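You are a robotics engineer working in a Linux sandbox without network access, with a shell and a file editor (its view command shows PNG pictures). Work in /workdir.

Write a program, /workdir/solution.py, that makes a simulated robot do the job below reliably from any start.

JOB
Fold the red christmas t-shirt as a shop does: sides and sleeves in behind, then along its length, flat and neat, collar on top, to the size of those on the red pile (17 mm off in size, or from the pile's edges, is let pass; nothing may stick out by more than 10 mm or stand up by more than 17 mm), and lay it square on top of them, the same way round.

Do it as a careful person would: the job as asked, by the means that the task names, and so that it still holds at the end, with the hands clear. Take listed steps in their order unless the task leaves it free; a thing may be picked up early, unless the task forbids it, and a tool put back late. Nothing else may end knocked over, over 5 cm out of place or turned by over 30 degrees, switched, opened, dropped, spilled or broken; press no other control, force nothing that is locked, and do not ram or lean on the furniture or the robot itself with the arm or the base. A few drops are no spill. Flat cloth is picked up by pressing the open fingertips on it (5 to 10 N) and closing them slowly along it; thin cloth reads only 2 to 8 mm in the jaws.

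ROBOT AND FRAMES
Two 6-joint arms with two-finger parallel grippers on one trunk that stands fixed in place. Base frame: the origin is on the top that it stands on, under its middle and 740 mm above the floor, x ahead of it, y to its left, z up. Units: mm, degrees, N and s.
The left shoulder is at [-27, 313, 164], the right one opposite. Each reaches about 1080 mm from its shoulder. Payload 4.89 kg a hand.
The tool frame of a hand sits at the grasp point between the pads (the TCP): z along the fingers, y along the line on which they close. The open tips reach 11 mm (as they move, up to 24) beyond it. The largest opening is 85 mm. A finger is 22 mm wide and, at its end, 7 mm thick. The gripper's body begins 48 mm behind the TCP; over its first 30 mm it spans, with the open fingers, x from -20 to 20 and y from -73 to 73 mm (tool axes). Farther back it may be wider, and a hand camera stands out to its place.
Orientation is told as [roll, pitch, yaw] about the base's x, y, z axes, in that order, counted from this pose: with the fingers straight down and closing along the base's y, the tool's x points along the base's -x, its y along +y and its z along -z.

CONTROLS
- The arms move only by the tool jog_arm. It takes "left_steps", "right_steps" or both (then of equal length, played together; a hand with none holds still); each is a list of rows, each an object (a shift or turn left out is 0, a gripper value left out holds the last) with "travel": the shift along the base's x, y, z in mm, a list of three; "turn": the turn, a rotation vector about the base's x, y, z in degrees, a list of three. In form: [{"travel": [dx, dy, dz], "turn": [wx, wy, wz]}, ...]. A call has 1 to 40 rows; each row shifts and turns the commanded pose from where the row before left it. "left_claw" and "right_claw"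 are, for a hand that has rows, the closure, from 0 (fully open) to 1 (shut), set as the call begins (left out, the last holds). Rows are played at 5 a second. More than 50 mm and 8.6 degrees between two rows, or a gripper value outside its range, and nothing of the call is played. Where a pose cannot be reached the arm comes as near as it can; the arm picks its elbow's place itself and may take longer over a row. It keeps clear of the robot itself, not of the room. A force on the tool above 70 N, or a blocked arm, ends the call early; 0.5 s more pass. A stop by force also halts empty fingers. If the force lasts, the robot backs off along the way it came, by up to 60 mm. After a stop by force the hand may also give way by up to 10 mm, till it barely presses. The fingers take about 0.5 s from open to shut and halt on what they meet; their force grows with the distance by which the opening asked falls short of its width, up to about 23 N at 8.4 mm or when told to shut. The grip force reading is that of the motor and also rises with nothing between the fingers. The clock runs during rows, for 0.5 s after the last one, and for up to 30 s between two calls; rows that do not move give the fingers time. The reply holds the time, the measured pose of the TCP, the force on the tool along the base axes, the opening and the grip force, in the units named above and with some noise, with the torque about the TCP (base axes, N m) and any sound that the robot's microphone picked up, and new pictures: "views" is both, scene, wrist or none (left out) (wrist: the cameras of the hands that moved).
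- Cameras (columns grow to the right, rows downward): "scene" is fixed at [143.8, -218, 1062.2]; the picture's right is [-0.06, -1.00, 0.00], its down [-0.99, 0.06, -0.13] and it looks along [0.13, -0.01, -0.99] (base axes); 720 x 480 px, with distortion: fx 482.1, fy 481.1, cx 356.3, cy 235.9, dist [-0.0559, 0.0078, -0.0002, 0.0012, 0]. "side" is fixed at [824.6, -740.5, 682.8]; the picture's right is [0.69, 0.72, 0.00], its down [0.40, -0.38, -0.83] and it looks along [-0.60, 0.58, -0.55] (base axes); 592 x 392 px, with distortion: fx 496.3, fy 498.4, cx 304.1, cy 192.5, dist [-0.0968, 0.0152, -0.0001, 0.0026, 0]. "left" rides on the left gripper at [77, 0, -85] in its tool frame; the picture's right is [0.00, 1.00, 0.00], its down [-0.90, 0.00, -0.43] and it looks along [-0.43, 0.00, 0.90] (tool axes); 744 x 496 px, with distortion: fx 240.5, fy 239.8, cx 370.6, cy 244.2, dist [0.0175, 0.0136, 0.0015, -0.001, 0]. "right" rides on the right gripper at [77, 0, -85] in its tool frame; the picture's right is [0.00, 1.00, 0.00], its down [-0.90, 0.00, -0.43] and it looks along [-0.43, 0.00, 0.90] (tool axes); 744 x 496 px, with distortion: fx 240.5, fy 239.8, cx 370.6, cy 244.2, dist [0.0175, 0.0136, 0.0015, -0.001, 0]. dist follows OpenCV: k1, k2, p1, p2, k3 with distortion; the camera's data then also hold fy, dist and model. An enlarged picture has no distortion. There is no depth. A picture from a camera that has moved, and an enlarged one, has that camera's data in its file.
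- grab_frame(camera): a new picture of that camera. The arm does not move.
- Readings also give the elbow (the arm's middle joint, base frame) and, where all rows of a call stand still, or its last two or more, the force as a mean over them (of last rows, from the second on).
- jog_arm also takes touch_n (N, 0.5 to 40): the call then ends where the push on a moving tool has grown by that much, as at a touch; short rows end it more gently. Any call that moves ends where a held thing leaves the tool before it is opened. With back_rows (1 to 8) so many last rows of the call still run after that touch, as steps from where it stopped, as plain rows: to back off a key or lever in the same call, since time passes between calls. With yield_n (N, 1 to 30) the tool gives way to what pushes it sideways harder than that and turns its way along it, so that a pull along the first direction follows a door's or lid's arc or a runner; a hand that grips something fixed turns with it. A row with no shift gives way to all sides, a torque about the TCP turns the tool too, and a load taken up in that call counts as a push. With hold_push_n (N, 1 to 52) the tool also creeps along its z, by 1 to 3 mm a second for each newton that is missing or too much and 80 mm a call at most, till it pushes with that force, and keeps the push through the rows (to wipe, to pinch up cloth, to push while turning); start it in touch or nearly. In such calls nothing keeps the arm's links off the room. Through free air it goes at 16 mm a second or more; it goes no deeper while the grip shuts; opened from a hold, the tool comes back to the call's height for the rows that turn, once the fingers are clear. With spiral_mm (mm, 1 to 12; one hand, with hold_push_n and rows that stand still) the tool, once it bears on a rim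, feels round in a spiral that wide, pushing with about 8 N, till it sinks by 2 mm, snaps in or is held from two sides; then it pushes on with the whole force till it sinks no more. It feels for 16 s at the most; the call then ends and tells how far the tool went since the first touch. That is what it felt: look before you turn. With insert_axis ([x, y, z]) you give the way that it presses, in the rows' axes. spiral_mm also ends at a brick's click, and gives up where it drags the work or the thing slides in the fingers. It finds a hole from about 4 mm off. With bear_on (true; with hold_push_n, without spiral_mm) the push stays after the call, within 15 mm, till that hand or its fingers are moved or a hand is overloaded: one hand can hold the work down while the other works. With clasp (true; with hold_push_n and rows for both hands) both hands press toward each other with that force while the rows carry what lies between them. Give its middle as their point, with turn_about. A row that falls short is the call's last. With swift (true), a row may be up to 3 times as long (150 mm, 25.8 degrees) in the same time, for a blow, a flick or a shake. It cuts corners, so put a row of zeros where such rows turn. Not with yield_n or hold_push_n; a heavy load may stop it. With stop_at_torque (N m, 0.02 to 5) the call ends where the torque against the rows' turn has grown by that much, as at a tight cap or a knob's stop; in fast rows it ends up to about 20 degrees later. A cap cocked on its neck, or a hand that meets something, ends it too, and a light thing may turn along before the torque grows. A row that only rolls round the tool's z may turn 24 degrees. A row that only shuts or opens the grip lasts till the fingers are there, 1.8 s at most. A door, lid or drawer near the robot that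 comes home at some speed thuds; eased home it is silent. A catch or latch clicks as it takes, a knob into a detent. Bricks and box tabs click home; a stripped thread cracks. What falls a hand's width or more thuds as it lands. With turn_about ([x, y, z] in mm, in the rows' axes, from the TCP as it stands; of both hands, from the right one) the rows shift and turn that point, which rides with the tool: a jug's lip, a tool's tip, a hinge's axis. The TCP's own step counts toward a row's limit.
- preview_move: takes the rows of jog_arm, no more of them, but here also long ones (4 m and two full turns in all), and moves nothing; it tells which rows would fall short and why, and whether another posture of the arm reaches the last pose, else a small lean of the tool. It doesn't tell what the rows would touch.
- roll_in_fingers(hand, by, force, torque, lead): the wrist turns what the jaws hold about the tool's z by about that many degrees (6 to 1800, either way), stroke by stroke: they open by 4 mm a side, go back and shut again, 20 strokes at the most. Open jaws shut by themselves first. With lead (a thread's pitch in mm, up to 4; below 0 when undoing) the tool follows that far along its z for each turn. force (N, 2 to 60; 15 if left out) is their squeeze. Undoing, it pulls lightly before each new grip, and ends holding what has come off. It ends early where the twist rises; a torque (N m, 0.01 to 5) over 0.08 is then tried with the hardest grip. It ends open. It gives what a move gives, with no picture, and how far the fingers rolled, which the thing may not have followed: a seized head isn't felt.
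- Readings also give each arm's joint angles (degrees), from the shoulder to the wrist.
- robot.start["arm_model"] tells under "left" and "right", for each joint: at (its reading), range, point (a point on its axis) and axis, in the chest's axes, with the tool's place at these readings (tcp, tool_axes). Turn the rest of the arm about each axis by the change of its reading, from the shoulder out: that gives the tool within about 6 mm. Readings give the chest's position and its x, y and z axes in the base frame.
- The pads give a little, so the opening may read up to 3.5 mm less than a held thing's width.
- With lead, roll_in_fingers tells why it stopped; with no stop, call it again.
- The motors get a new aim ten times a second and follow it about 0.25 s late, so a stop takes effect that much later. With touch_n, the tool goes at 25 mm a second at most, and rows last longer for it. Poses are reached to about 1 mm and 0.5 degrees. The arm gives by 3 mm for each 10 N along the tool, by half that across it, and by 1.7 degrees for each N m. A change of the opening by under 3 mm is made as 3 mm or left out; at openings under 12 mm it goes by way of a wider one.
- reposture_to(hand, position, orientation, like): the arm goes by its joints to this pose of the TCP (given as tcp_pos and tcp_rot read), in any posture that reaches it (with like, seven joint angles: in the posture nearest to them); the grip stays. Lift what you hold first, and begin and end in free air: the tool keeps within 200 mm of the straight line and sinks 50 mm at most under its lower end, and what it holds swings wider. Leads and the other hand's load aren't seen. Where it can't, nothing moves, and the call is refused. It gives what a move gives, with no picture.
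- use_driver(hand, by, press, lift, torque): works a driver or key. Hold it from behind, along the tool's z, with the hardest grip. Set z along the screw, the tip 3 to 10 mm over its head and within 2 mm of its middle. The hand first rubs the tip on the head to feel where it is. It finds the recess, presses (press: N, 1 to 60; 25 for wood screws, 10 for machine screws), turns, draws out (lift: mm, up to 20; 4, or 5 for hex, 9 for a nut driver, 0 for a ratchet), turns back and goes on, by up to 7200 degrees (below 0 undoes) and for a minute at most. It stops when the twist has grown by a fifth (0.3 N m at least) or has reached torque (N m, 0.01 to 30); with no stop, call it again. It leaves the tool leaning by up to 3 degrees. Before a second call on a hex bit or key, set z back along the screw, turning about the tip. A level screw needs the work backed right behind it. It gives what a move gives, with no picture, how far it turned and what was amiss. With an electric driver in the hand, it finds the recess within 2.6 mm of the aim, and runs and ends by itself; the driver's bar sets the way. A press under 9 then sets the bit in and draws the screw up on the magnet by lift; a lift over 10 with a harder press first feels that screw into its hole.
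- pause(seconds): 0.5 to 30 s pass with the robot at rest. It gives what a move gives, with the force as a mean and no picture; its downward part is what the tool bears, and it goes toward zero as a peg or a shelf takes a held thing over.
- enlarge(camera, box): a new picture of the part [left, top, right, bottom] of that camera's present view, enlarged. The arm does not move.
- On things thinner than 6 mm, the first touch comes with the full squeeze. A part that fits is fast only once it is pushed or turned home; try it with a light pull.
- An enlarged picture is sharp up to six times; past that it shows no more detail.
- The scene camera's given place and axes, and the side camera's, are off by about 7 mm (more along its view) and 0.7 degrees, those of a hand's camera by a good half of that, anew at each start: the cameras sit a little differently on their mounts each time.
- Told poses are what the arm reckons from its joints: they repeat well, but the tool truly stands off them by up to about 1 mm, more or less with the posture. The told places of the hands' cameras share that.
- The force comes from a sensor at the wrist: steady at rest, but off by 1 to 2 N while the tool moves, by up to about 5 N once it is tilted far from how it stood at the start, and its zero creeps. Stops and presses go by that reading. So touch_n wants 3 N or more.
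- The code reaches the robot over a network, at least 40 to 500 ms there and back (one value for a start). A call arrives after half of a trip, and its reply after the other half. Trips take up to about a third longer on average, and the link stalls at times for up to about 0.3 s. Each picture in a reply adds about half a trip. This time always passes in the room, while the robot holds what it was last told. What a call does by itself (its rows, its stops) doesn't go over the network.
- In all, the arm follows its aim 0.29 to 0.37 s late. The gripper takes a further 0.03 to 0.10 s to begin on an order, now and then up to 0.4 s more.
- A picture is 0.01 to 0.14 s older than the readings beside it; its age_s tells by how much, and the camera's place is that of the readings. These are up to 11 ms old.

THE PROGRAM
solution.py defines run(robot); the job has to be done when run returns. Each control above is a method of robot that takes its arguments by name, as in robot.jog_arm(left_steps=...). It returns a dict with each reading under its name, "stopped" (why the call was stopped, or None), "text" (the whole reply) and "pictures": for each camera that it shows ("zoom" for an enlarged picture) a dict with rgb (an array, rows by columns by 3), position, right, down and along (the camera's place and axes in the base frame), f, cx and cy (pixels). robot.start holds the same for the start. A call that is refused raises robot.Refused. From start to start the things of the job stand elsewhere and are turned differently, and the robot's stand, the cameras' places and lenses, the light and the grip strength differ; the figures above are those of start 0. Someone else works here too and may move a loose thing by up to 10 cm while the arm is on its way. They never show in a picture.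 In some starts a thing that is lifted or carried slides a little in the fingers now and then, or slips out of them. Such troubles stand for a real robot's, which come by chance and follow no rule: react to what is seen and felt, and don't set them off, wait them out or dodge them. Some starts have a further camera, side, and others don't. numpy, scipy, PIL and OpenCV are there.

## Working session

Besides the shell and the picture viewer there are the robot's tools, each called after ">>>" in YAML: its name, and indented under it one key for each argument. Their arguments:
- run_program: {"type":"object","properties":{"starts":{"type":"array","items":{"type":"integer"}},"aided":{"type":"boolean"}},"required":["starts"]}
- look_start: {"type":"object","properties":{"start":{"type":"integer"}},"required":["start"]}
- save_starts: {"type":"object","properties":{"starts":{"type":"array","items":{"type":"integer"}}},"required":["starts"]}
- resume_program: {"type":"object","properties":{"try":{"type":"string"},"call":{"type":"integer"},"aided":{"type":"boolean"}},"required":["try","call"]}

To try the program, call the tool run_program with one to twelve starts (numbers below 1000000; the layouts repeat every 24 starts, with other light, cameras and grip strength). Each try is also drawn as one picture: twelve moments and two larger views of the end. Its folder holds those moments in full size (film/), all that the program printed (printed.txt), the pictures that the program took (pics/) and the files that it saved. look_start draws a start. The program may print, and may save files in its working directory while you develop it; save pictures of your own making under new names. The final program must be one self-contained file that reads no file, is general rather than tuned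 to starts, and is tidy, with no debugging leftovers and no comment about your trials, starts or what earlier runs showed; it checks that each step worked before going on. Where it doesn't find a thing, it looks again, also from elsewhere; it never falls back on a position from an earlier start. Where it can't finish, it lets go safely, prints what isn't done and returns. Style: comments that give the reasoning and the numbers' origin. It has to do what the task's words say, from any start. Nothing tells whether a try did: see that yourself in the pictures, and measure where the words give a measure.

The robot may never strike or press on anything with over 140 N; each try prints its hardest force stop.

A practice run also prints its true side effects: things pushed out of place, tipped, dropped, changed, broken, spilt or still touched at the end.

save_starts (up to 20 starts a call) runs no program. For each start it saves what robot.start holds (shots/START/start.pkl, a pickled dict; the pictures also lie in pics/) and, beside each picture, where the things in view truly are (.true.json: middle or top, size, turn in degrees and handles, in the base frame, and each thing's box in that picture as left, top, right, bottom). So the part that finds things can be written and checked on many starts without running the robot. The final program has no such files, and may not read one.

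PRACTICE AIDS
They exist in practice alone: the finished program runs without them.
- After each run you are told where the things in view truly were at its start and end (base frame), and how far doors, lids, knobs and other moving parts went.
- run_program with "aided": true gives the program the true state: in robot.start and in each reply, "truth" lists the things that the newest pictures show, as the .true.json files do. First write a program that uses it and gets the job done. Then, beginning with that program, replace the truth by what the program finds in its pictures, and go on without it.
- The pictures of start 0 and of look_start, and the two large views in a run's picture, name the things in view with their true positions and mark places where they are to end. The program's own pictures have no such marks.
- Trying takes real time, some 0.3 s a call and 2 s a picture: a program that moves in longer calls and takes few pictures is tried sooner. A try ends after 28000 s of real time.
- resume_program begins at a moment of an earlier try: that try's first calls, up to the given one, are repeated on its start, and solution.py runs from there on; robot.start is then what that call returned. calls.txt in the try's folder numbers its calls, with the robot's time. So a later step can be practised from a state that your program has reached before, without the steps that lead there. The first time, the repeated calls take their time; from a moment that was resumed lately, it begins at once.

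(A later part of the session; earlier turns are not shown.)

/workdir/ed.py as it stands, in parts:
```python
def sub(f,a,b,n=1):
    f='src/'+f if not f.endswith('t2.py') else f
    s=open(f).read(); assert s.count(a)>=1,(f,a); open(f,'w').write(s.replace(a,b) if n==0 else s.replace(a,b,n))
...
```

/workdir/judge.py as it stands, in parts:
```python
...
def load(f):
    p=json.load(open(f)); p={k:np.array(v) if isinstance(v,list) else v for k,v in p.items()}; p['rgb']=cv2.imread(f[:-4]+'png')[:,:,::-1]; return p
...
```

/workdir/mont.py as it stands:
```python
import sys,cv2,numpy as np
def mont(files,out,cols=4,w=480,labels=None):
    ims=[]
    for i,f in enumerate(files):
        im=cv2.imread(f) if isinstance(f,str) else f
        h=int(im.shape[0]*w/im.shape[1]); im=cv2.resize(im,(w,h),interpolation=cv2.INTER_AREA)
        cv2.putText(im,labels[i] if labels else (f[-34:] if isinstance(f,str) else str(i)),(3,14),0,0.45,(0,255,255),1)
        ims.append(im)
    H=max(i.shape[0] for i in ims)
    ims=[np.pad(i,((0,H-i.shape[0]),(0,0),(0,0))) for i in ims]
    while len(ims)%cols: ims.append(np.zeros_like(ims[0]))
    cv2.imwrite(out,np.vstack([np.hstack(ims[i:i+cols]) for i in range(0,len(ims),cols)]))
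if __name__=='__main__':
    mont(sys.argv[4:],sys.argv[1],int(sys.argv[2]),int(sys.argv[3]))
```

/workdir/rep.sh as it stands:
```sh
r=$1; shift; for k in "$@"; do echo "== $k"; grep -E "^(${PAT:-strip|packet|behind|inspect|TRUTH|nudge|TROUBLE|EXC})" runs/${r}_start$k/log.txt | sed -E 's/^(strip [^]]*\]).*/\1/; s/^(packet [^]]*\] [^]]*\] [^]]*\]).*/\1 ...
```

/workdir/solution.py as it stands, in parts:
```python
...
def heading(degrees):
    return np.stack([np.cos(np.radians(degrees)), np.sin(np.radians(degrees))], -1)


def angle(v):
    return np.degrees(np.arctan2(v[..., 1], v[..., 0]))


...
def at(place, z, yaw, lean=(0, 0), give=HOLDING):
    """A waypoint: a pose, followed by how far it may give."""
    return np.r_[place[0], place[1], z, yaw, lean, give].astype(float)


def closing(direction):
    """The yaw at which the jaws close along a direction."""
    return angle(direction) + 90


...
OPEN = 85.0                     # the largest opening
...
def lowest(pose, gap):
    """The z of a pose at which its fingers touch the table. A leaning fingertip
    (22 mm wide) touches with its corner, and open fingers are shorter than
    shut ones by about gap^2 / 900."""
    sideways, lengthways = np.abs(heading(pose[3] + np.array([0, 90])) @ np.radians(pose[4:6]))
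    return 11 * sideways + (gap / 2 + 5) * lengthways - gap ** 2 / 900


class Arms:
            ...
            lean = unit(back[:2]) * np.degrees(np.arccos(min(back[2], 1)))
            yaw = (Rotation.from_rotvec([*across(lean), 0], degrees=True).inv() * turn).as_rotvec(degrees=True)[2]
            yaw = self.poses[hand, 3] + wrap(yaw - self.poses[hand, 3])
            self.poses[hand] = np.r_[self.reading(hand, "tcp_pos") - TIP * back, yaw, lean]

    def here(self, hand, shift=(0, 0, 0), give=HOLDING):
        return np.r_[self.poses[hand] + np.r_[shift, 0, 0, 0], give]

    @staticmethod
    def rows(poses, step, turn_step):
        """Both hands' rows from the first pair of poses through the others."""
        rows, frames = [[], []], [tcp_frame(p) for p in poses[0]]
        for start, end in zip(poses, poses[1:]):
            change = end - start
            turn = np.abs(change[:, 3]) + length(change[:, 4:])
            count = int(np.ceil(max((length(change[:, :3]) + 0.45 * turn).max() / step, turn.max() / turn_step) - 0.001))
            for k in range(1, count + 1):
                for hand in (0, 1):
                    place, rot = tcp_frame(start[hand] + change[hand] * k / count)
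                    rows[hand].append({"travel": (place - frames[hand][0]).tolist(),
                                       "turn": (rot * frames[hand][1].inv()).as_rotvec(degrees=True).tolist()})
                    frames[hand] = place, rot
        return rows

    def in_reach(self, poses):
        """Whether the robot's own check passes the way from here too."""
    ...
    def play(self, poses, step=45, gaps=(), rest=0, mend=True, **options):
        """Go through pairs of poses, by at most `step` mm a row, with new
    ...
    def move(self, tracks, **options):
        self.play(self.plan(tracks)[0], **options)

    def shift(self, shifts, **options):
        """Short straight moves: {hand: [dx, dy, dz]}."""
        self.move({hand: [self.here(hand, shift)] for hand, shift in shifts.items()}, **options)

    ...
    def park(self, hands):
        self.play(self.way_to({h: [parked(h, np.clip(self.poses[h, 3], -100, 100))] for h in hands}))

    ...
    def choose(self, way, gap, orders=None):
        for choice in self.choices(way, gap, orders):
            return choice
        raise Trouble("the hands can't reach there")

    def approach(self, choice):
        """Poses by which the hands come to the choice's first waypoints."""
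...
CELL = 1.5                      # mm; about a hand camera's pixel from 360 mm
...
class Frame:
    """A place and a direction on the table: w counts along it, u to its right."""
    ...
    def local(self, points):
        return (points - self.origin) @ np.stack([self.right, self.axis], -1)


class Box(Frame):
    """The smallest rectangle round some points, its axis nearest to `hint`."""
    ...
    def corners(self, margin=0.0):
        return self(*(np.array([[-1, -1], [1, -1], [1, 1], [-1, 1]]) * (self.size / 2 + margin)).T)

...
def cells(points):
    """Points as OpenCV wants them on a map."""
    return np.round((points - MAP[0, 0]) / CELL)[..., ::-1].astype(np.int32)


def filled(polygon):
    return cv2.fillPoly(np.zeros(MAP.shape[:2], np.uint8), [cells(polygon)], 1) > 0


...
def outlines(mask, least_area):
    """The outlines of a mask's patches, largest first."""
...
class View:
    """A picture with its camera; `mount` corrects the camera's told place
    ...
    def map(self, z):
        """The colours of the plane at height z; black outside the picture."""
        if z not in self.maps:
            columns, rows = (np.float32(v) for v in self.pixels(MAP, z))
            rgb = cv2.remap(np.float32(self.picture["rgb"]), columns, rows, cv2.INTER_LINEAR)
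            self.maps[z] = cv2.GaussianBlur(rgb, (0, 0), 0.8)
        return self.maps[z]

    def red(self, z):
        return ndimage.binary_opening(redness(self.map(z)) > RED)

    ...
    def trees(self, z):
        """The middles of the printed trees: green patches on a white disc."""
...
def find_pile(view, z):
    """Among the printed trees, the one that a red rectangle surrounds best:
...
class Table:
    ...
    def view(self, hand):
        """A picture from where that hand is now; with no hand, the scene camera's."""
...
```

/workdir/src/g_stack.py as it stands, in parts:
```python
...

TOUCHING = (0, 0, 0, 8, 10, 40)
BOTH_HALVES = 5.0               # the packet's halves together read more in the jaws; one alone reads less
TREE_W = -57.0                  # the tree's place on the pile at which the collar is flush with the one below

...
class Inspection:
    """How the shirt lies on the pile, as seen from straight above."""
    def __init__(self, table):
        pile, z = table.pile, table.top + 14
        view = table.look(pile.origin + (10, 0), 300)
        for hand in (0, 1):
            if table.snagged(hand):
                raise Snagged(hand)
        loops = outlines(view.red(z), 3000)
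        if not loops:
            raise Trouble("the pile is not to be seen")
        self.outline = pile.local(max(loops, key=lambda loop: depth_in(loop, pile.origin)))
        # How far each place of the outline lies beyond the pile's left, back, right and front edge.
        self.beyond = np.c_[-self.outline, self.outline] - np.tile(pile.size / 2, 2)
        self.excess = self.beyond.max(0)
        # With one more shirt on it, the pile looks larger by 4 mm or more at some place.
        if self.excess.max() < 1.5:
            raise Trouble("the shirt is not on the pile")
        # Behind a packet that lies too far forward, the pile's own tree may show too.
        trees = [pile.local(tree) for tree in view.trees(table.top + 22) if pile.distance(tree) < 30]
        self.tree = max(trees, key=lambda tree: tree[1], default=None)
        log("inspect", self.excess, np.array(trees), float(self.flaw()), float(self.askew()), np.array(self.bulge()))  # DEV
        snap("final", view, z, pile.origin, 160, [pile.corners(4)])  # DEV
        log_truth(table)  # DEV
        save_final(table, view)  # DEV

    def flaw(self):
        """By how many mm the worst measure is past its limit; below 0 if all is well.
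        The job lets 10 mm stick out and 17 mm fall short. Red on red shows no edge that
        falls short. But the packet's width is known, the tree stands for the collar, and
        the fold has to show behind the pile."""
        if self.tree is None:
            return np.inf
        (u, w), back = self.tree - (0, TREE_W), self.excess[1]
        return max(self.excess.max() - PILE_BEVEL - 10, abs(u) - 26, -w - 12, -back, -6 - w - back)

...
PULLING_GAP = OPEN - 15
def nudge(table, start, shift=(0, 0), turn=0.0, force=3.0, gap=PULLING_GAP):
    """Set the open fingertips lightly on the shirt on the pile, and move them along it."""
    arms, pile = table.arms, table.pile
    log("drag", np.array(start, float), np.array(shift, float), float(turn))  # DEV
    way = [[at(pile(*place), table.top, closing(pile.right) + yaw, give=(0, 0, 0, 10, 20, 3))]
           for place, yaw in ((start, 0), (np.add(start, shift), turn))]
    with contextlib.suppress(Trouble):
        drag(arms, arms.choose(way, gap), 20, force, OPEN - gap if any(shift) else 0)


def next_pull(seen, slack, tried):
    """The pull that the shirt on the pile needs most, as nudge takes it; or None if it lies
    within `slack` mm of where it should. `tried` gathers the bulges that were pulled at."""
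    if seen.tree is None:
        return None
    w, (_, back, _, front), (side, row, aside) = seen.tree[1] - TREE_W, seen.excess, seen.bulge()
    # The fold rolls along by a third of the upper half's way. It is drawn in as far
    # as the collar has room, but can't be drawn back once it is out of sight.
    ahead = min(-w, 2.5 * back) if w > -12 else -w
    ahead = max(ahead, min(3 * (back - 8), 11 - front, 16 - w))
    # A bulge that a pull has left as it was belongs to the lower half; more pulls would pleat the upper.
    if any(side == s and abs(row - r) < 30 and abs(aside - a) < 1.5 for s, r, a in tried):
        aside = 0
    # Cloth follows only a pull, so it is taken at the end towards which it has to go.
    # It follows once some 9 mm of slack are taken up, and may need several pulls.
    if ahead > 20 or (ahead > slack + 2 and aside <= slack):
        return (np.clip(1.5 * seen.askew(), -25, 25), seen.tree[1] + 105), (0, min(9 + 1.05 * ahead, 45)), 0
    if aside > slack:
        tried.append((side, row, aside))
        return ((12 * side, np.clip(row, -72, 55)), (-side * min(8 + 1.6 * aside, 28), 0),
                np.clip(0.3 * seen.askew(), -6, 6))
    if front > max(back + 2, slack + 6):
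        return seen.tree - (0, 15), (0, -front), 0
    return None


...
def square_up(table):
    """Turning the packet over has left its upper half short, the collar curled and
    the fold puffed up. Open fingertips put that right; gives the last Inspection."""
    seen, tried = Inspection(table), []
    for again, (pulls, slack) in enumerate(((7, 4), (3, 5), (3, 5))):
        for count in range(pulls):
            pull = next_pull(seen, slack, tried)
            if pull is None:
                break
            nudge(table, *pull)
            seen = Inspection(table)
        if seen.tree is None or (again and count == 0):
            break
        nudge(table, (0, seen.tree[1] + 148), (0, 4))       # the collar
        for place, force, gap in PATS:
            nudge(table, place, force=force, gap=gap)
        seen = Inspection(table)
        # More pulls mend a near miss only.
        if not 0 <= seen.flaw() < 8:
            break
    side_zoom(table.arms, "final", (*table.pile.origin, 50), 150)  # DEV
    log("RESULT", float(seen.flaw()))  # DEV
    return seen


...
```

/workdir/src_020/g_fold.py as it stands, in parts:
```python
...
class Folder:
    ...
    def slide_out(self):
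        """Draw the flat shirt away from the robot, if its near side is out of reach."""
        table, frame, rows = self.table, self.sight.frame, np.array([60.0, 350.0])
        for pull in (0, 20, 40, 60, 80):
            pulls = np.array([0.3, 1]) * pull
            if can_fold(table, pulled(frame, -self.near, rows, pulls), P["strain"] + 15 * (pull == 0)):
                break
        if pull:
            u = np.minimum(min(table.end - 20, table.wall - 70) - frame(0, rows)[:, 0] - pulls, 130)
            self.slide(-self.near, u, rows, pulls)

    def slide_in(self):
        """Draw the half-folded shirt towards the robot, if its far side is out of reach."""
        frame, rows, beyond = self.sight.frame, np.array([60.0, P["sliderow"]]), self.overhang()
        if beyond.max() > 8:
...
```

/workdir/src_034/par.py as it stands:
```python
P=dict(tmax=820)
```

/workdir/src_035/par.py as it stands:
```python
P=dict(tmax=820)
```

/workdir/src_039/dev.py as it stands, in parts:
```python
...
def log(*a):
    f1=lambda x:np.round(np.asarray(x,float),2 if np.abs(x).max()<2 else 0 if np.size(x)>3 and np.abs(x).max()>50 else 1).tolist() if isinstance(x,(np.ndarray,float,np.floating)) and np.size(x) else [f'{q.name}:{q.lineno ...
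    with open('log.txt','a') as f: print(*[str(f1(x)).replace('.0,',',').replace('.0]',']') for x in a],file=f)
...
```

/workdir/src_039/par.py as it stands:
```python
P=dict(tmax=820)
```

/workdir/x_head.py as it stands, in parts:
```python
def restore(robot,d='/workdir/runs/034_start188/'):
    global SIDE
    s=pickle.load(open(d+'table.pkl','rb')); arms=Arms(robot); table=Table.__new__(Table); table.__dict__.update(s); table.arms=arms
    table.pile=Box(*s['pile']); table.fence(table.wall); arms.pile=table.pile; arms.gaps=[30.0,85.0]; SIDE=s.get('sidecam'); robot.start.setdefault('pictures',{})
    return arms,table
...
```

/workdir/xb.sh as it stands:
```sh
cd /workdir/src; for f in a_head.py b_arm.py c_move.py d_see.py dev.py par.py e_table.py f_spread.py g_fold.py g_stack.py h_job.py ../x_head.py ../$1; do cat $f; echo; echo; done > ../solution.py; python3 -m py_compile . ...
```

View /workdir/v/m.png

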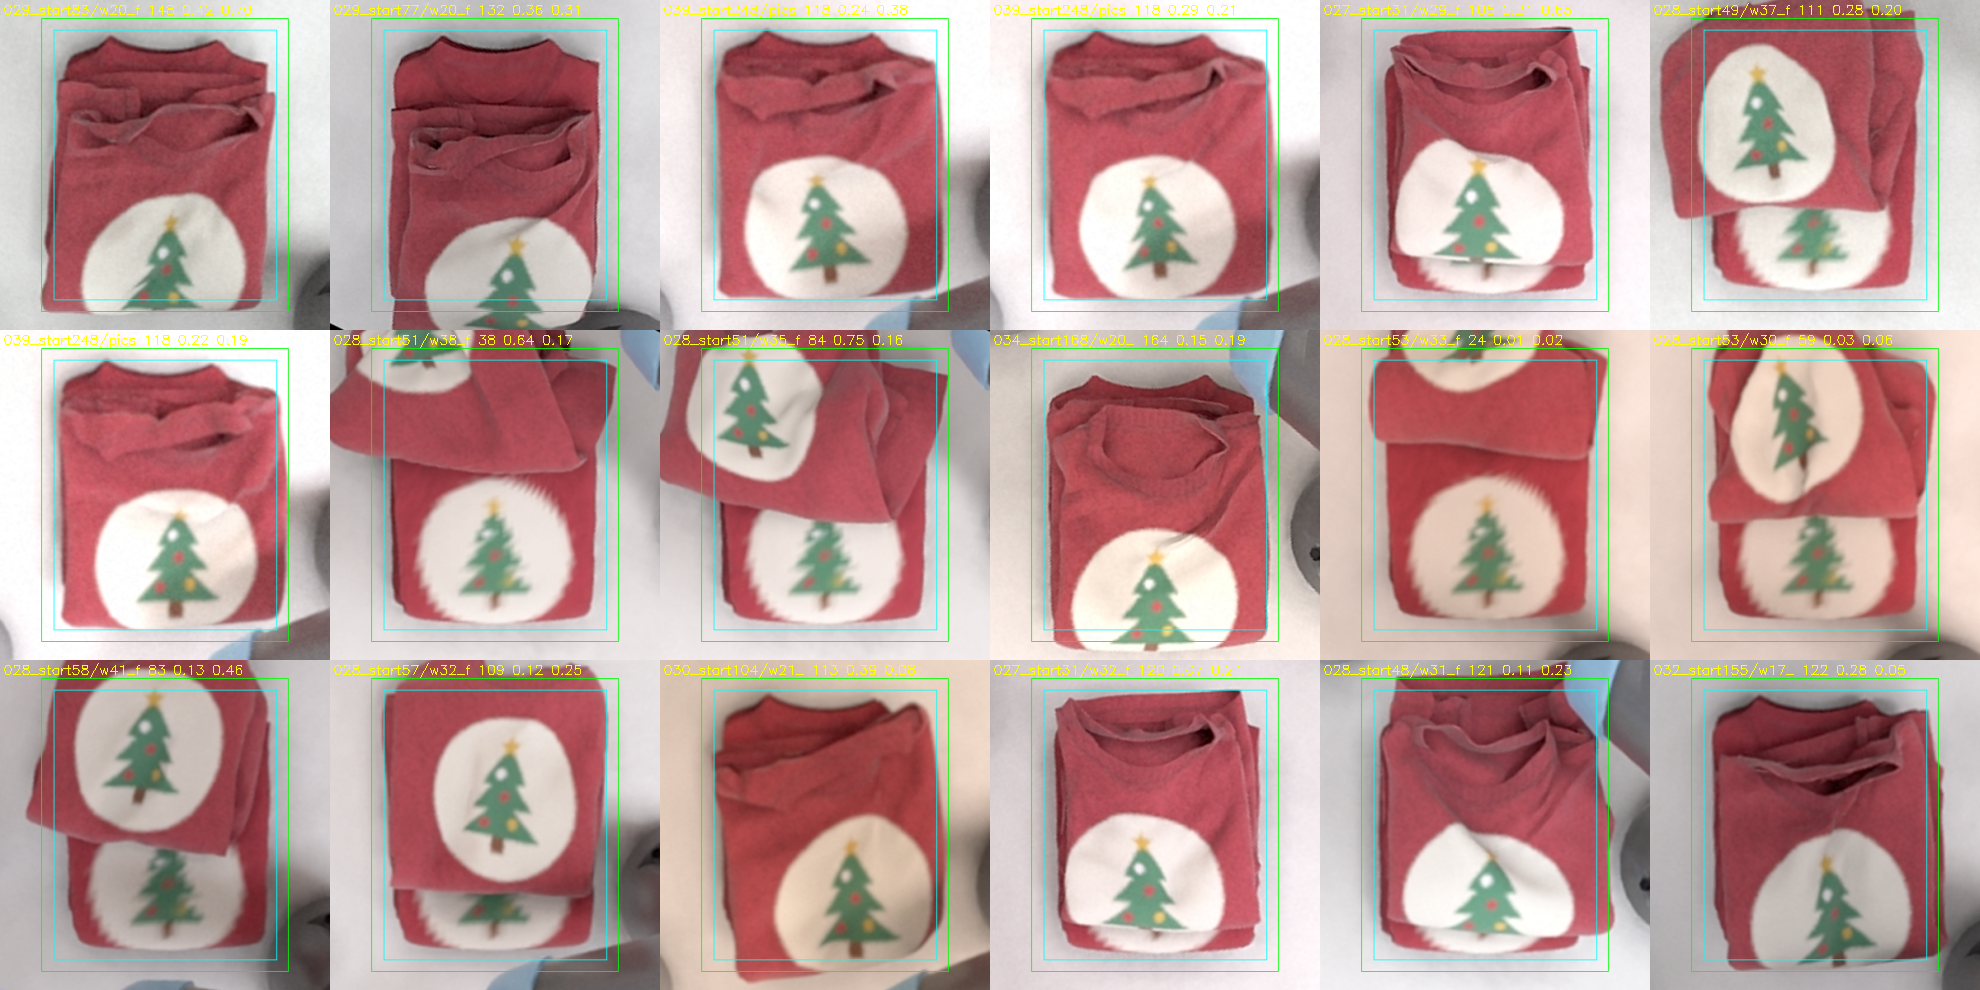

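```bash
cd /workdir; python3 - <<'EOF'
import pickle,numpy as np
from mont import mont
R=pickle.load(open('j4.pkl','rb'))
W=[r for r in R if -72<r[3][1]<-38 and abs(r[3][0])<27]
W.sort(key=lambda r:-sum(r[4]))
print(len(W),np.percentile([sum(r[4]) for r in W if r[1]>145],[50,90,95,99,100]).round(2))
for r in W[:22]: print(r[0],round(r[1]),r[2],r[3].round(),np.round(r[4],2),round(sum(r[4]),2))
print('missed'); 
for r in W[22:]:
    if r[1]<143: print(r[0],round(r[1]),r[2],r[3].round(),np.round(r[4],2))
for k in ('030_start104','032_start155','029_start83','029_start77'): print(k,[(round(r[1]),round(r[3][1]),round(sum(r[4]),2)) for r in R if r[0].startswith(k) for _ in [0]] and sorted([(r[0][-13:-10],round(r[1]),round(r[3][1]),round(float(sum(r[4])),2)) for r in R if r[0].startswith(k)]))
mont([r[5] for r in W[:24]],'v/m.png',8,250,[f'{i} {r[1]:.0f} {sum(r[4]):.2f}' for i,r in enumerate(W[:24])])
EOF
```

```text
282 [0.13 0.18 0.21 0.28 0.32]
027_start31/w29_final.pkl 105 53.0 [ -5. -48.] [0.21 0.65] 0.86
039_start248/pics/328_right.json 118 0 [  0. -54.] [0.24 0.38] 0.62
039_start248/pics/407_right.json 118 0 [  3. -52.] [0.29 0.21] 0.5
030_start104/w21_final.pkl 113 43.0 [ 25. -64.] [0.39 0.08] 0.47
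027_start24/w29_final.pkl 129 52.0 [ 18. -53.] [0.09 0.35] 0.44
039_start248/pics/312_right.json 118 0 [ 10. -58.] [0.22 0.19] 0.41
028_start48/w31_final.pkl 121 49.0 [  3. -64.] [0.11 0.23] 0.33
028_start49/w31_final.pkl 154 37.0 [ -6. -40.] [0.22 0.1 ] 0.32
027_start31/w32_final.pkl 120 49.0 [ -7. -60.] [0.07 0.24] 0.31
028_start68/w37_final.pkl 154 53.0 [  8. -68.] [0.1  0.21] 0.31
027_start40/w29_final.pkl 144 49.0 [ 20. -65.] [0.06 0.23] 0.29
028_start51/w32_final.pkl 154 39.0 [-13. -49.] [0.08 0.21] 0.29
030_start112/w21_final.pkl 150 42.0 [  0. -64.] [0.07 0.2 ] 0.27
027_start24/w32_final.pkl 134 46.0 [ 12. -62.] [0.07 0.2 ] 0.27
032_start159/w60_final.pkl 154 50.0 [  6. -65.] [0.24 0.03] 0.27
031_start136/w21_final.pkl 153 44.0 [-27. -67.] [0.14 0.12] 0.26
030_start112/w25_final.pkl 150 43.0 [  7. -53.] [0.07 0.19] 0.26
027_start26/w25_final.pkl 138 48.0 [-13. -46.] [0.21 0.03] 0.25
030_start112/w32_final.pkl 151 39.0 [  4. -57.] [0.05 0.19] 0.24
030_start112/w27_final.pkl 153 40.0 [  5. -56.] [0.06 0.18] 0.24
028_start53/w27_final.pkl 151 42.0 [  9. -65.] [0.1  0.13] 0.23
030_start112/w23_final.pkl 153 40.0 [  6. -66.] [0.05 0.17] 0.22
missed
030_start117/w22_final.pkl 141 32.0 [ -4. -57.] [0.06 0.1 ]
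030_start117/w24_final.pkl 141 31.0 [ -3. -57.] [0.05 0.1 ]
030_start102/w27_final.pkl 143 33.0 [ -8. -54.] [0.09 0.06]
030_start102/w22_final.pkl 140 34.0 [ -9. -51.] [0.09 0.05]
030_start109/w27_final.pkl 132 43.0 [  1. -57.] [0.03 0.1 ]
030_start109/w23_final.pkl 140 42.0 [  2. -72.] [0.04 0.09]
030_start109/w25_final.pkl 133 43.0 [  2. -62.] [0.03 0.09]
030_start109/w29_final.pkl 134 37.0 [  3. -59.] [0.03 0.08]
030_start109/w34_final.pkl 135 33.0 [  4. -61.] [0.04 0.07]
030_start109/w32_final.pkl 134 36.0 [  3. -60.] [0.03 0.07]
030_start104 [('w21', 113, -64, 0.47), ('w23', 149, -52, 0.21), ('w25', 163, -54, 0.13), ('w28', 163, -55, 0.13), ('w30', 162, -54, 0.14)]
032_start155 [('w17', 122, -78, 0.33), ('w19', 151, -68, 0.12), ('w21', 153, -71, 0.09), ('w23', 154, -69, 0.13), ('w25', 154, -67, 0.17), ('w27', 150, -63, 0.16), ('w29', 154, -64, 0.14), ('w31', 152, -65, 0.13), ('w33', 150, -59, 0.15), ('w35', 151, -60, 0.15), ('w53', 162, -82, 0.26), ('w55', 153, -64, 0.1), ('w57', 154, -63, 0.09), ('w59', 155, -62, 0.09), ('w61', 156, -60, 0.09), ('w63', 157, -62, 0.09)]
029_start83 [('w20', 148, -92, 1.12), ('w22', 156, -89, 0.15), ('w24', 158, -70, 0.12), ('w26', 154, -63, 0.12), ('w28', 156, -62, 0.09), ('w30', 155, -61, 0.12)]
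029_start77 [('w20', 132, -109, 0.67), ('w22', 163, -108, 0.16), ('w24', 158, -84, 0.16), ('w26', 156, -77, 0.17), ('w28', 158, -73, 0.18), ('w30', 152, -64, 0.19)]
```

View /workdir/v/m.png

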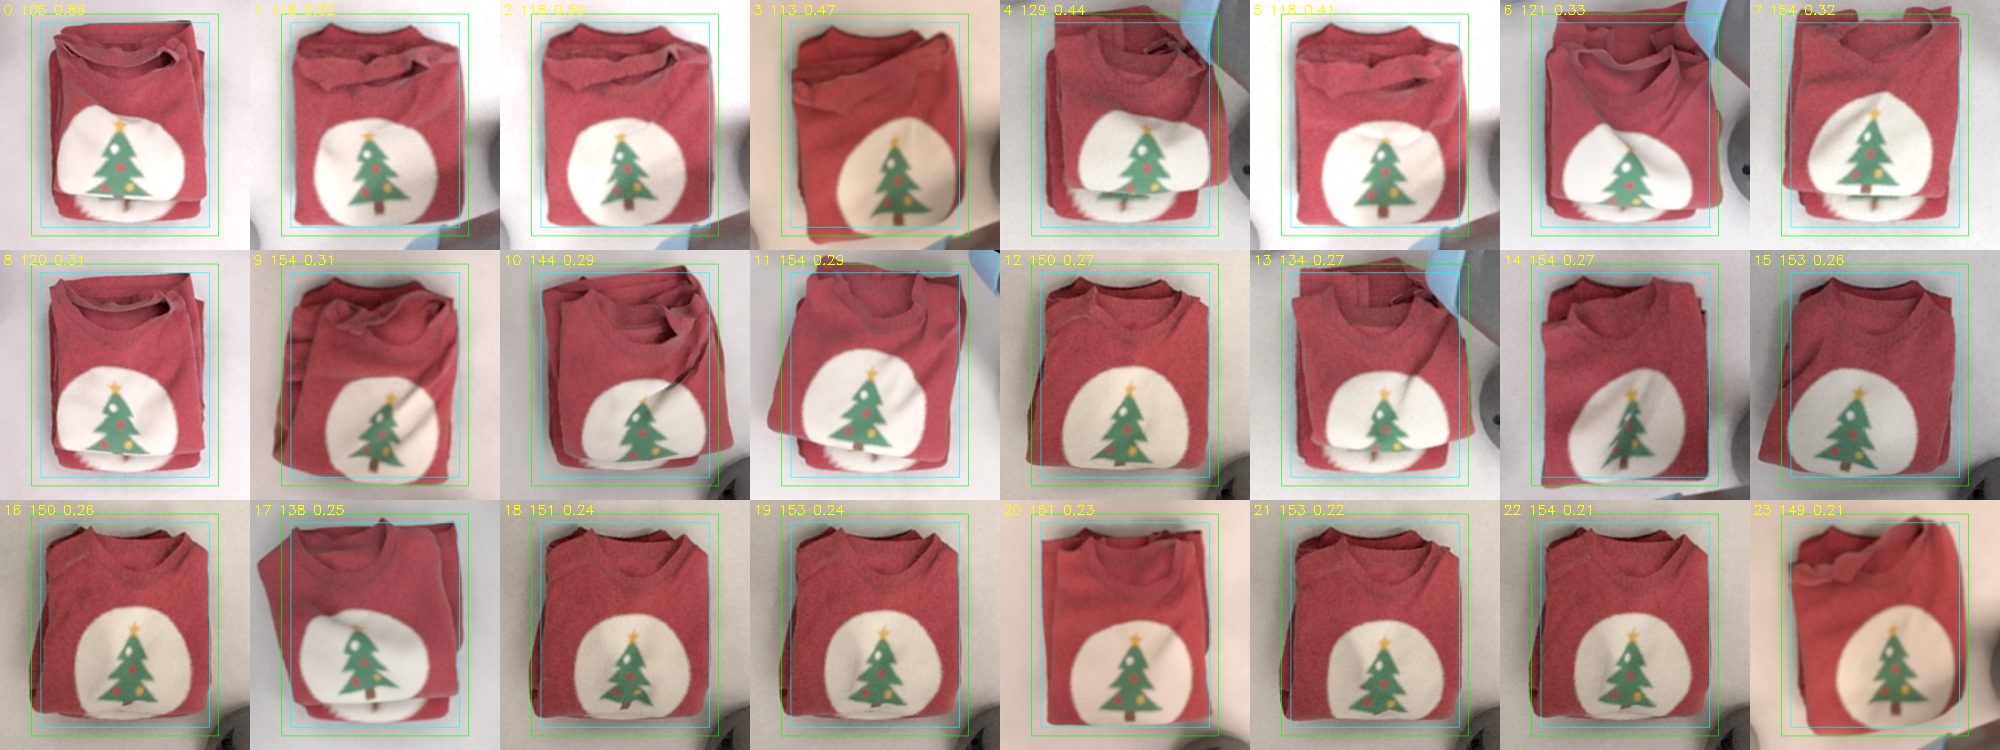

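```bash
cd /workdir; cat > e5.py <<'EOF'
from ed import *
sub('g_stack.py','''        self.tree = max(trees, key=lambda tree: tree[1], default=None)
''','''        self.tree = max(trees, key=lambda tree: tree[1], default=None)
        # Flat shoulders step by 0.13 together, seldom by 0.25; a collar that is turned back adds its shadows.
        self.turned_back = self.tree is not None and self.creases(view.map(z), Frame(pile(*self.tree), pile.axis)) > 0.3
        if self.tree is not None: log("creases", float(self.creases(view.map(z), Frame(pile(*self.tree), pile.axis))))  # DEV
''')
sub('g_stack.py','''    def flaw(self):''','''    @staticmethod
    def creases(rgb, tree):
        """The steepest step in log brightness (over 6 mm) along each shoulder, summed."""
        shade, total = ndimage.gaussian_filter(np.log(rgb[..., 0] + 10), 1.0), 0
        for side in (-1, 1):
            column, row = cells(tree(*np.meshgrid(side * np.arange(40, 73, 2.0), np.arange(84, 131, CELL)))).T
            total += np.median(np.abs(shade[row, column][:, 4:] - shade[row, column][:, :-4]).max(1))
        return total

    def flaw(self):''')
sub('g_stack.py','''        if self.tree is None:
            return np.inf''','''        if self.tree is None or self.turned_back:
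            return np.inf''')
sub('g_stack.py','''def next_pull(''','''def brush(table, tree):
    """Turn the collar forwards with a stroke from the chest that only grazes the cloth."""
    arms, pile = table.arms, table.pile
    way = [[at(pile(*tree + (0, w)), table.top + z, closing(pile.right), give=STROKING)]
           for w, z in ((65, 20), (145, 20), (195, 14))]
    with contextlib.suppress(Trouble):
        choice = arms.choose(way, PULLING_GAP)
        (hand,) = choice.hands
        choice.way[:, hand, 2] += [lowest(pose, choice.gap) for pose in choice.way[:, hand]]
        arms.play(arms.approach(choice))
        arms.move({hand: choice.way[1:, hand]}, step=16)
        arms.shift({hand: (0, 0, 50)}, gaps={hand: OPEN})


def next_pull(''')
sub('g_stack.py','give=(0, 0, 0, 10, 20, 3))]','give=STROKING)]')
sub('g_stack.py','''TOUCHING = (0, 0, 0, 8, 10, 40)
''','''TOUCHING = (0, 0, 0, 8, 10, 40)
STROKING = (0, 0, 0, 10, 20, 3)
''')
sub('g_stack.py','''            if pull is None:
                break
            nudge(table, *pull)
''','''            if pull:
                nudge(table, *pull)
            elif seen.turned_back:
                brush(table, seen.tree)
            else:
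                break
''')
EOF
python3 e5.py
cat > mk248.py <<'EOF'
exec(open('judge.py').read().split("if __name__")[0])
import pickle
v=View(load('runs/039_start248/pics/260_right.json')); top=35.4
_,tree,pile=find_pile(v,top); pile=Box(outlines(v.red(top)&filled(pile.corners(14)),0)[0],pile.axis)
a=pile.local(tree)[0]; pile.origin,pile.size[0]=pile(a,0),pile.size[0]-abs(a); print(pile.origin,pile.size,angle(pile.axis)-90)
pickle.dump(dict(mounts=np.zeros((2,6)),wall=649.,end=657.,reach=579.,top=top,tree=tree,pile=(pile.corners(),pile.axis),side=1.,border=pile.corners()[:,1].max()),open('t248_table.pkl','wb'))
exec(open('solution.py').read())
for n in (312,328,407):
    v=View(load(f'runs/039_start248/pics/{n}_right.json')); t=v.trees(57)[0]; print(Inspection.creases(v.map(49),Frame(t,heading(-5.))))
EOF
python3 final.py; python3 mk248.py
cat > x3.py <<'EOF'
def run(robot):
    arms,table=restore(robot,'/workdir/t248_'); arms.gaps=[30.0,30.0]
    try: log('END',float(square_up(table).flaw())); arms.park((0,1))
    except Done: pass
    except Exception as e: log('EXC',traceback.format_exc()[-900:]); print('EXC',str(e)[:150])
EOF
sh xb.sh x3.py
```

```text
undefined set()
unused {'_', 'run', '__call__'}
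2087 lines; long: []
[ 150.10859029 -206.37112979] [179.64955376 220.10540541] -94.41986083984374
0.022923946
0.6183739
0.025289536
```

```bash
cd /workdir; python3 final.py >/dev/null; sed -i 's/t=v.trees(57)\[0\]; print(/print(np.round(v.trees(57))); t=min(v.trees(57),key=pile.distance); print(/' mk248.py; python3 mk248.py; sh xb.sh x3.py
```

```text
[ 150.10859029 -206.37112979] [179.64955376 220.10540541] -94.41986083984374
[[  -7. -612.]
 [  86. -212.]]
0.40938616
[[  91. -203.]]
0.6183739
[[ -15. -602.]
 [  93. -206.]]
0.5038905
```

>>> resume_program:
  try: "039_start248"
  call: 267
  aided: true

```text
start 248: the program ran to its end; ended at 821 s after 377 calls; force stops 0; side effects: none; picture: runs/040_start248/film.png
truly, at the start (base frame, mm): red christmas t-shirt middle [227.0, 110.0, 26.0], its own corners (two of the hem, then the upper outer ends) [[243.0, 100.0, 1.0], [221.0, 163.0, 1.0], [206.0, 202.0, 5.0], [278.0, 25.0, 1.0]], the middle of its top edge [248.0, 223.0, 1.0], 24% lying open
truly, at the end (base frame, mm): red christmas t-shirt middle [143.0, -208.0, 53.0], its own corners (two of the hem, then the upper outer ends) [[217.0, -199.0, 51.0], [210.0, -269.0, 50.0], [206.0, -210.0, 61.0], [199.0, -155.0, 51.0]], the middle of its top edge [262.0, -213.0, 41.0], 30% lying open; folded red t-shirt middle [145.0, -207.0, 31.0], turned -95.0 degrees; folded red t-shirt middle [155.0, -209.0, 10.0], turned -98.0 degrees
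```

```bash
cd /workdir; cp final_039.py solution.py; grep -E "^(creases|inspect|TRUTH|drag|RESULT|END|EXC|real|   (square_up/brush|brush))" runs/040_start248/log.txt | sed -E 's/ pile err.*//' | cut -c1-140 | head -90; python3 -c "
from mont import mont; import glob,cv2
f=sorted(glob.glob('runs/040_start248/s*_final.png')); mont([cv2.imread(x) for x in f],'v/m.png',6,320,[x[-13:] for x in f])"
```

```text
creases 0.42
inspect [-1.2, 6.5, 15.3, -0.6] [[10.6, -63.1]] inf -3.8 [1, -12.9, 8.3]
TRUTH corners [[96, -101], [93, 86], [-84, 86], [-77, -101]] thick 56.0 neck [10, 46]
drag [12, -12.9] [-21.4, 0] -1.13
creases 0.61
inspect [2.9, 6.4, 11.2, -0.9] [[0.8, -60]] inf -2.3 [1, 1.2, 4.2]
TRUTH corners [[96, -101], [92, 86], [-85, 86], [-78, -102]] thick 59.0 neck [5.1, 56.7]
drag [12, 1.2] [-14.8, 0] -0.7
creases 0.31
inspect [3.1, 6.9, 11.1, -0.7] [[-2.3, -60.1]] inf -2.6 [1, -0.6, 4.1]
TRUTH corners [[96, -100], [92, 86], [-85, 86], [-78, -103]] thick 54.0 neck [4.7, 60.6]
   square_up/brush 487.7 | [155,-204,50,-5,2,0] F[0,0,0] 70.5/0 | [295,-692,257,0,-3,-16] F[-1,-1,-1] 85.2/0
   square_up/brush 490.5 | [285,-214,44,-4,0,0] F[0,0,-1] 70.5/0 | [295,-692,257,0,-3,-16] F[-1,-1,0] 85.2/0
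   square_up/brush 491.7 | [285,-214,94,-4,0,0] F[0,0,-2] 85.2/0 | [295,-692,257,0,-3,-16] F[-1,-1,0] 85.2/0
creases 0.41
inspect [9.4, -7.3, 11.4, 35.4] [[-7.6, 35.1]] inf 0.0 [1, 18, 2]
TRUTH corners [[88, -59], [87, 124], [-72, 135], [-88, -57]] thick 55.0 neck [9.1, 125.3]
drag [-7.6, 20.1] [0, -35.4] 0.0
creases 0.45
inspect [8, -7, 11.7, 20.6] [[-7.1, 4.4]] inf 0.0 [1, 14.6, 3.6]
TRUTH corners [[90, -70], [91, 118], [-80, 129], [-89, -65]] thick 49.0 neck [6.3, 123]
drag [-7.1, -10.6] [0, -20.6] 0.0
creases 0.14
inspect [8.9, -7.3, 12.8, 16.1] [[-1.2, -8.9]] 7.3 0.0 [1, 77.2, 5.3]
TRUTH corners [[92, -74], [92, 116], [-82, 128], [-91, -77]] thick 49.0 neck [4.3, 122.8]
drag [12, 55] [-16.5, 0] 0.0
creases 0.29
inspect [13.7, -5.9, 11.3, 16.6] [[-9.8, -6.6]] 5.9 0.0 [-1, 59.7, 2.4]
TRUTH corners [[92, -74], [86, 120], [-90, 126], [-90, -79]] thick 44.0 neck [-5.6, 121]
drag [-9.8, -21.6] [0, -16.6] 0.0
creases 0.09
inspect [14.9, -6, 11.5, 14] [[-7.9, -16.8]] 6.0 0.0 [-1, 55.9, 4.1]
TRUTH corners [[94, -76], [84, 121], [-94, 122], [-90, -86]] thick 47.0 neck [-7.7, 122.8]
drag [0, 131.2] [0, 4] 0.0
drag [0, -85] [0, 0] 0.0
drag [0, -82] [0, 0] 0.0
drag [-58, -85] [0, 0] 0.0
drag [58, -85] [0, 0] 0.0
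drag [0, -25] [0, 0] 0.0
creases 0.09
inspect [14.6, -6.9, 11.8, 13.7] [[-7.5, -15.8]] 6.9 0.0 [-1, 51.3, 3.5]
TRUTH corners [[92, -80], [84, 121], [-94, 122], [-90, -89]] thick 41.0 neck [-8.7, 122.7]
drag [-7.5, -30.8] [0, -13.7] 0.0
creases 0.08
inspect [12.8, -5.6, 11.6, 14.9] [[-6.8, -24.7]] 5.6 0.0 [-1, 49.2, 1.5]
TRUTH corners [[92, -81], [81, 122], [-92, 123], [-89, -92]] thick 40.0 neck [-9.7, 122.6]
drag [-6.8, -39.7] [0, -14.9] 0.0
creases 0.08
inspect [13.9, -2.3, 11, 14.4] [[-6.5, -32.2]] 2.3 0.0 [-1, 43, 2.9]
TRUTH corners [[93, -84], [78, 122], [-94, 117], [-89, -95]] thick 39.0 neck [-12.6, 121.4]
drag [-6.5, -47.2] [0, -14.4] 0.0
creases 0.1
inspect [13.6, 1.9, 11.2, 14] [[-5.9, -38.9]] 0.03 -0.66 [-1, 42.2, 2.5]
TRUTH corners [[93, -86], [75, 120], [-93, 111], [-91, -99]] thick 38.0 neck [-15.5, 120.1]
drag [0, 109.1] [0, 4] 0.0
drag [0, -85] [0, 0] 0.0
drag [0, -82] [0, 0] 0.0
drag [-58, -85] [0, 0] 0.0
drag [58, -85] [0, 0] 0.0
drag [0, -25] [0, 0] 0.0
creases 0.1
inspect [14, 0.5, 11.1, 14.8] [[-7.3, -36.6]] 0.8 -0.55 [-1, 44.7, 3.2]
TRUTH corners [[92, -88], [76, 122], [-94, 113], [-89, -102]] thick 34.0 neck [-15.4, 119.1]
drag [-7.3, -51.6] [0, -14.8] 0.0
creases 0.12
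inspect [14.6, 4.3, 11, 12.2] [[-6.5, -44.1]] 0.56 -3.5 [-1, 51.4, 3.6]
TRUTH corners [[93, -89], [77, 113], [-100, 102], [-93, -100]] thick 35.0 neck [-18.3, 116.9]
drag [-6.5, -59.1] [0, -12.2] 0.0
creases 0.13
inspect [17.2, 8.2, 10.9, 10.9] [[-6.9, -50.2]] 3.2 -7.8 [-1, 66.1, 7.2]
TRUTH corners [[93, -91], [75, 110], [-104, 94], [-92, -106]] thick 35.0 neck [-21.9, 112.5]
drag [-12, 55] [19.6, 0] -2.3
```

View /workdir/v/m.png

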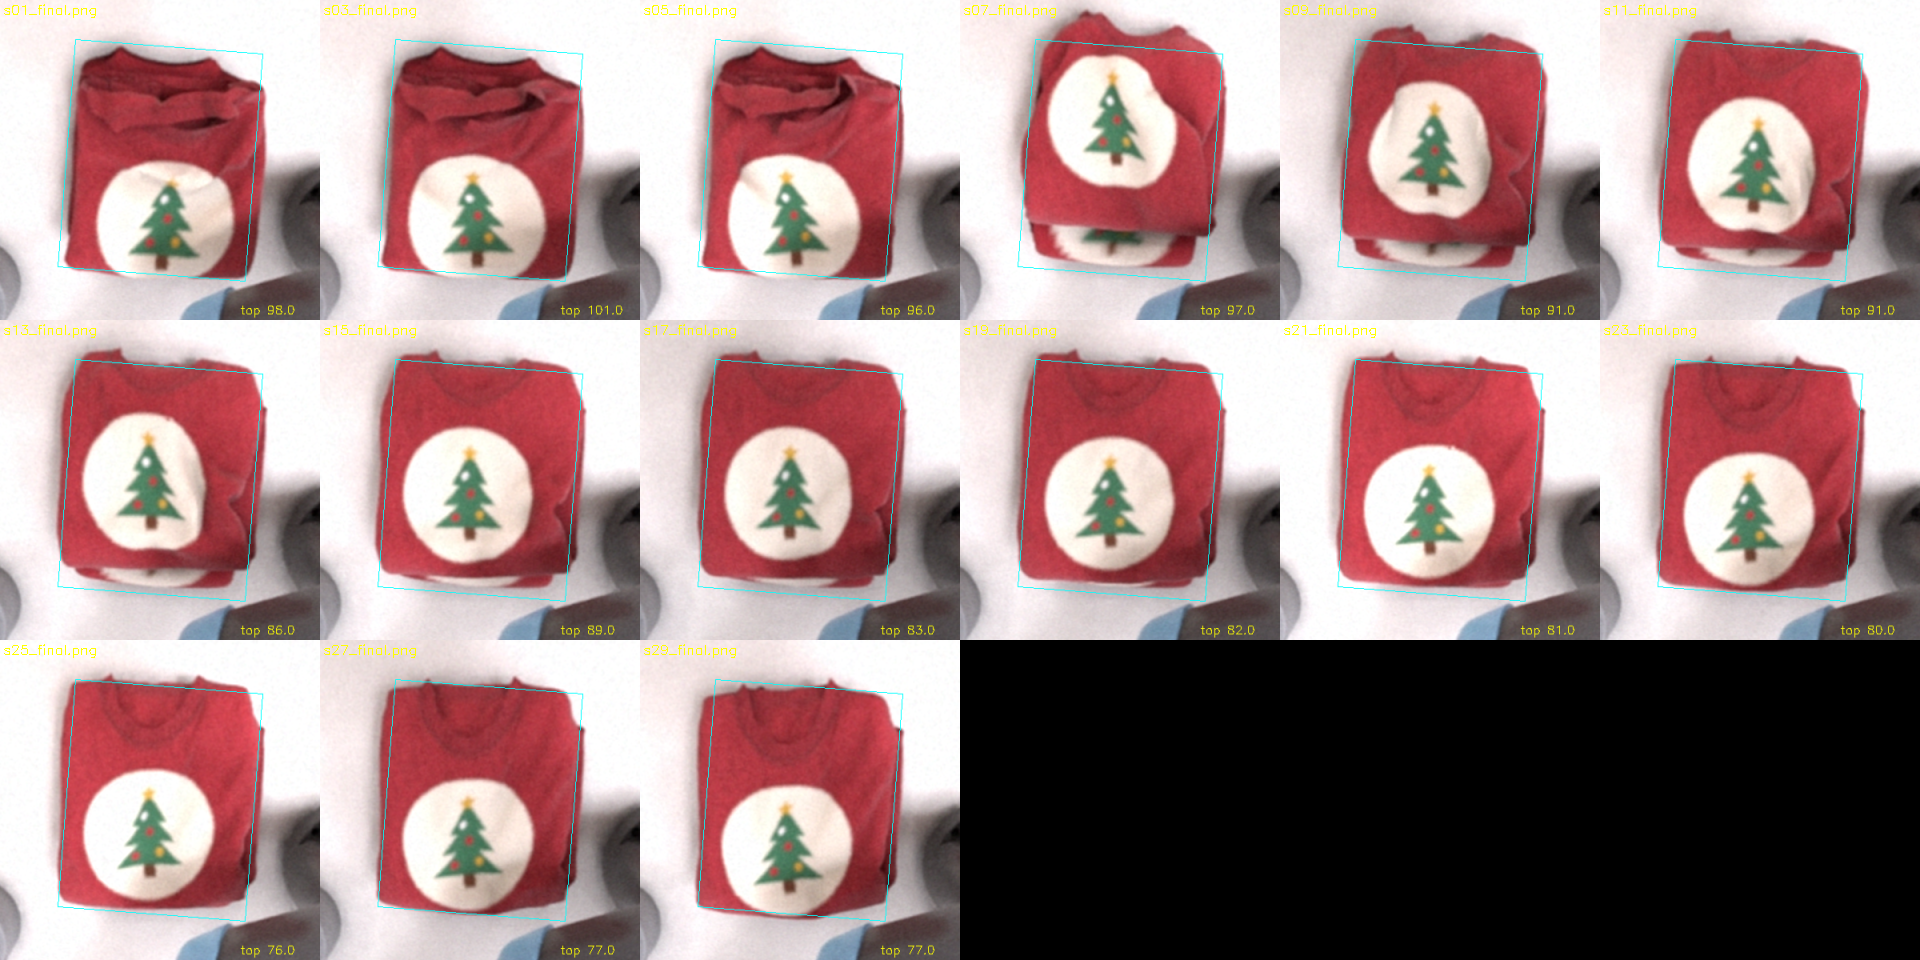

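```bash
cd /workdir; python3 - <<'EOF'
from ed import *
sub('g_stack.py','for w, z in ((65, 20), (145, 20), (195, 14))]','for w, z in ((80, 38), (150, 38), (190, 32))]')
EOF
echo "P=dict(tmax=485)" > src/par.py
cat > x3.py <<'EOF'
def run(robot):
    arms,table=restore(robot,'/workdir/t248_'); arms.gaps=[30.0,30.0]
    try:
        seen=Inspection(table)
        for k in range(2):
            if not seen.turned_back: break
            brush(table,seen.tree); seen=Inspection(table)
    except Done: pass
    except Exception as e: log('EXC',traceback.format_exc()[-900:]); print('EXC',str(e)[:150])
EOF
sh xb.sh x3.py
```

```text
(no output)
```

>>> resume_program:
  try: "039_start248"
  call: 267
  aided: true

```text
start 248: the program ran to its end; ended at 460 s after 20 calls; force stops 0; side effects: none; picture: runs/041_start248/film.png
truly, at the start (base frame, mm): red christmas t-shirt middle [227.0, 110.0, 26.0], its own corners (two of the hem, then the upper outer ends) [[243.0, 100.0, 1.0], [221.0, 163.0, 1.0], [206.0, 202.0, 5.0], [278.0, 25.0, 1.0]], the middle of its top edge [248.0, 223.0, 1.0], 24% lying open
truly, at the end (base frame, mm): red christmas t-shirt middle [139.0, -212.0, 55.0], its own corners (two of the hem, then the upper outer ends) [[226.0, -197.0, 52.0], [214.0, -264.0, 51.0], [193.0, -218.0, 69.0], [195.0, -158.0, 56.0]], the middle of its top edge [237.0, -229.0, 60.0], 26% lying open; folded red t-shirt middle [145.0, -207.0, 31.0], turned -95.0 degrees; folded red t-shirt middle [155.0, -209.0, 10.0], turned -98.0 degrees
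```

```bash
cd /workdir; cp final_039.py solution.py; grep -E "^(creases|inspect|TRUTH|drag|RESULT|END|EXC|real|   run/brush)" runs/041_start248/log.txt | sed -E 's/ pile err.*//' | cut -c1-140 | head -40; python3 -c "
from mont import mont; import glob,cv2
f=sorted(glob.glob('runs/041_start248/s*_final.png')); mont([cv2.imread(x) for x in f],'v/m.png',3,400,[x[-13:] for x in f])"
```

```text
creases 0.42
inspect [-1.2, 6.1, 15.3, -0.6] [[10.8, -63.3]] inf -3.7 [1, -12.8, 8.3]
TRUTH corners [[96, -101], [93, 86], [-84, 86], [-77, -101]] thick 56.0 neck [10, 46]
creases 0.15
inspect [-0.4, 6.5, 15.4, -0.9] [[11, -62.1]] 1.38 -3.1 [1, -13.5, 8.4]
TRUTH corners [[96, -101], [87, 95], [-85, 87], [-77, -101]] thick 43.0 neck [13.9, 93.6]
```

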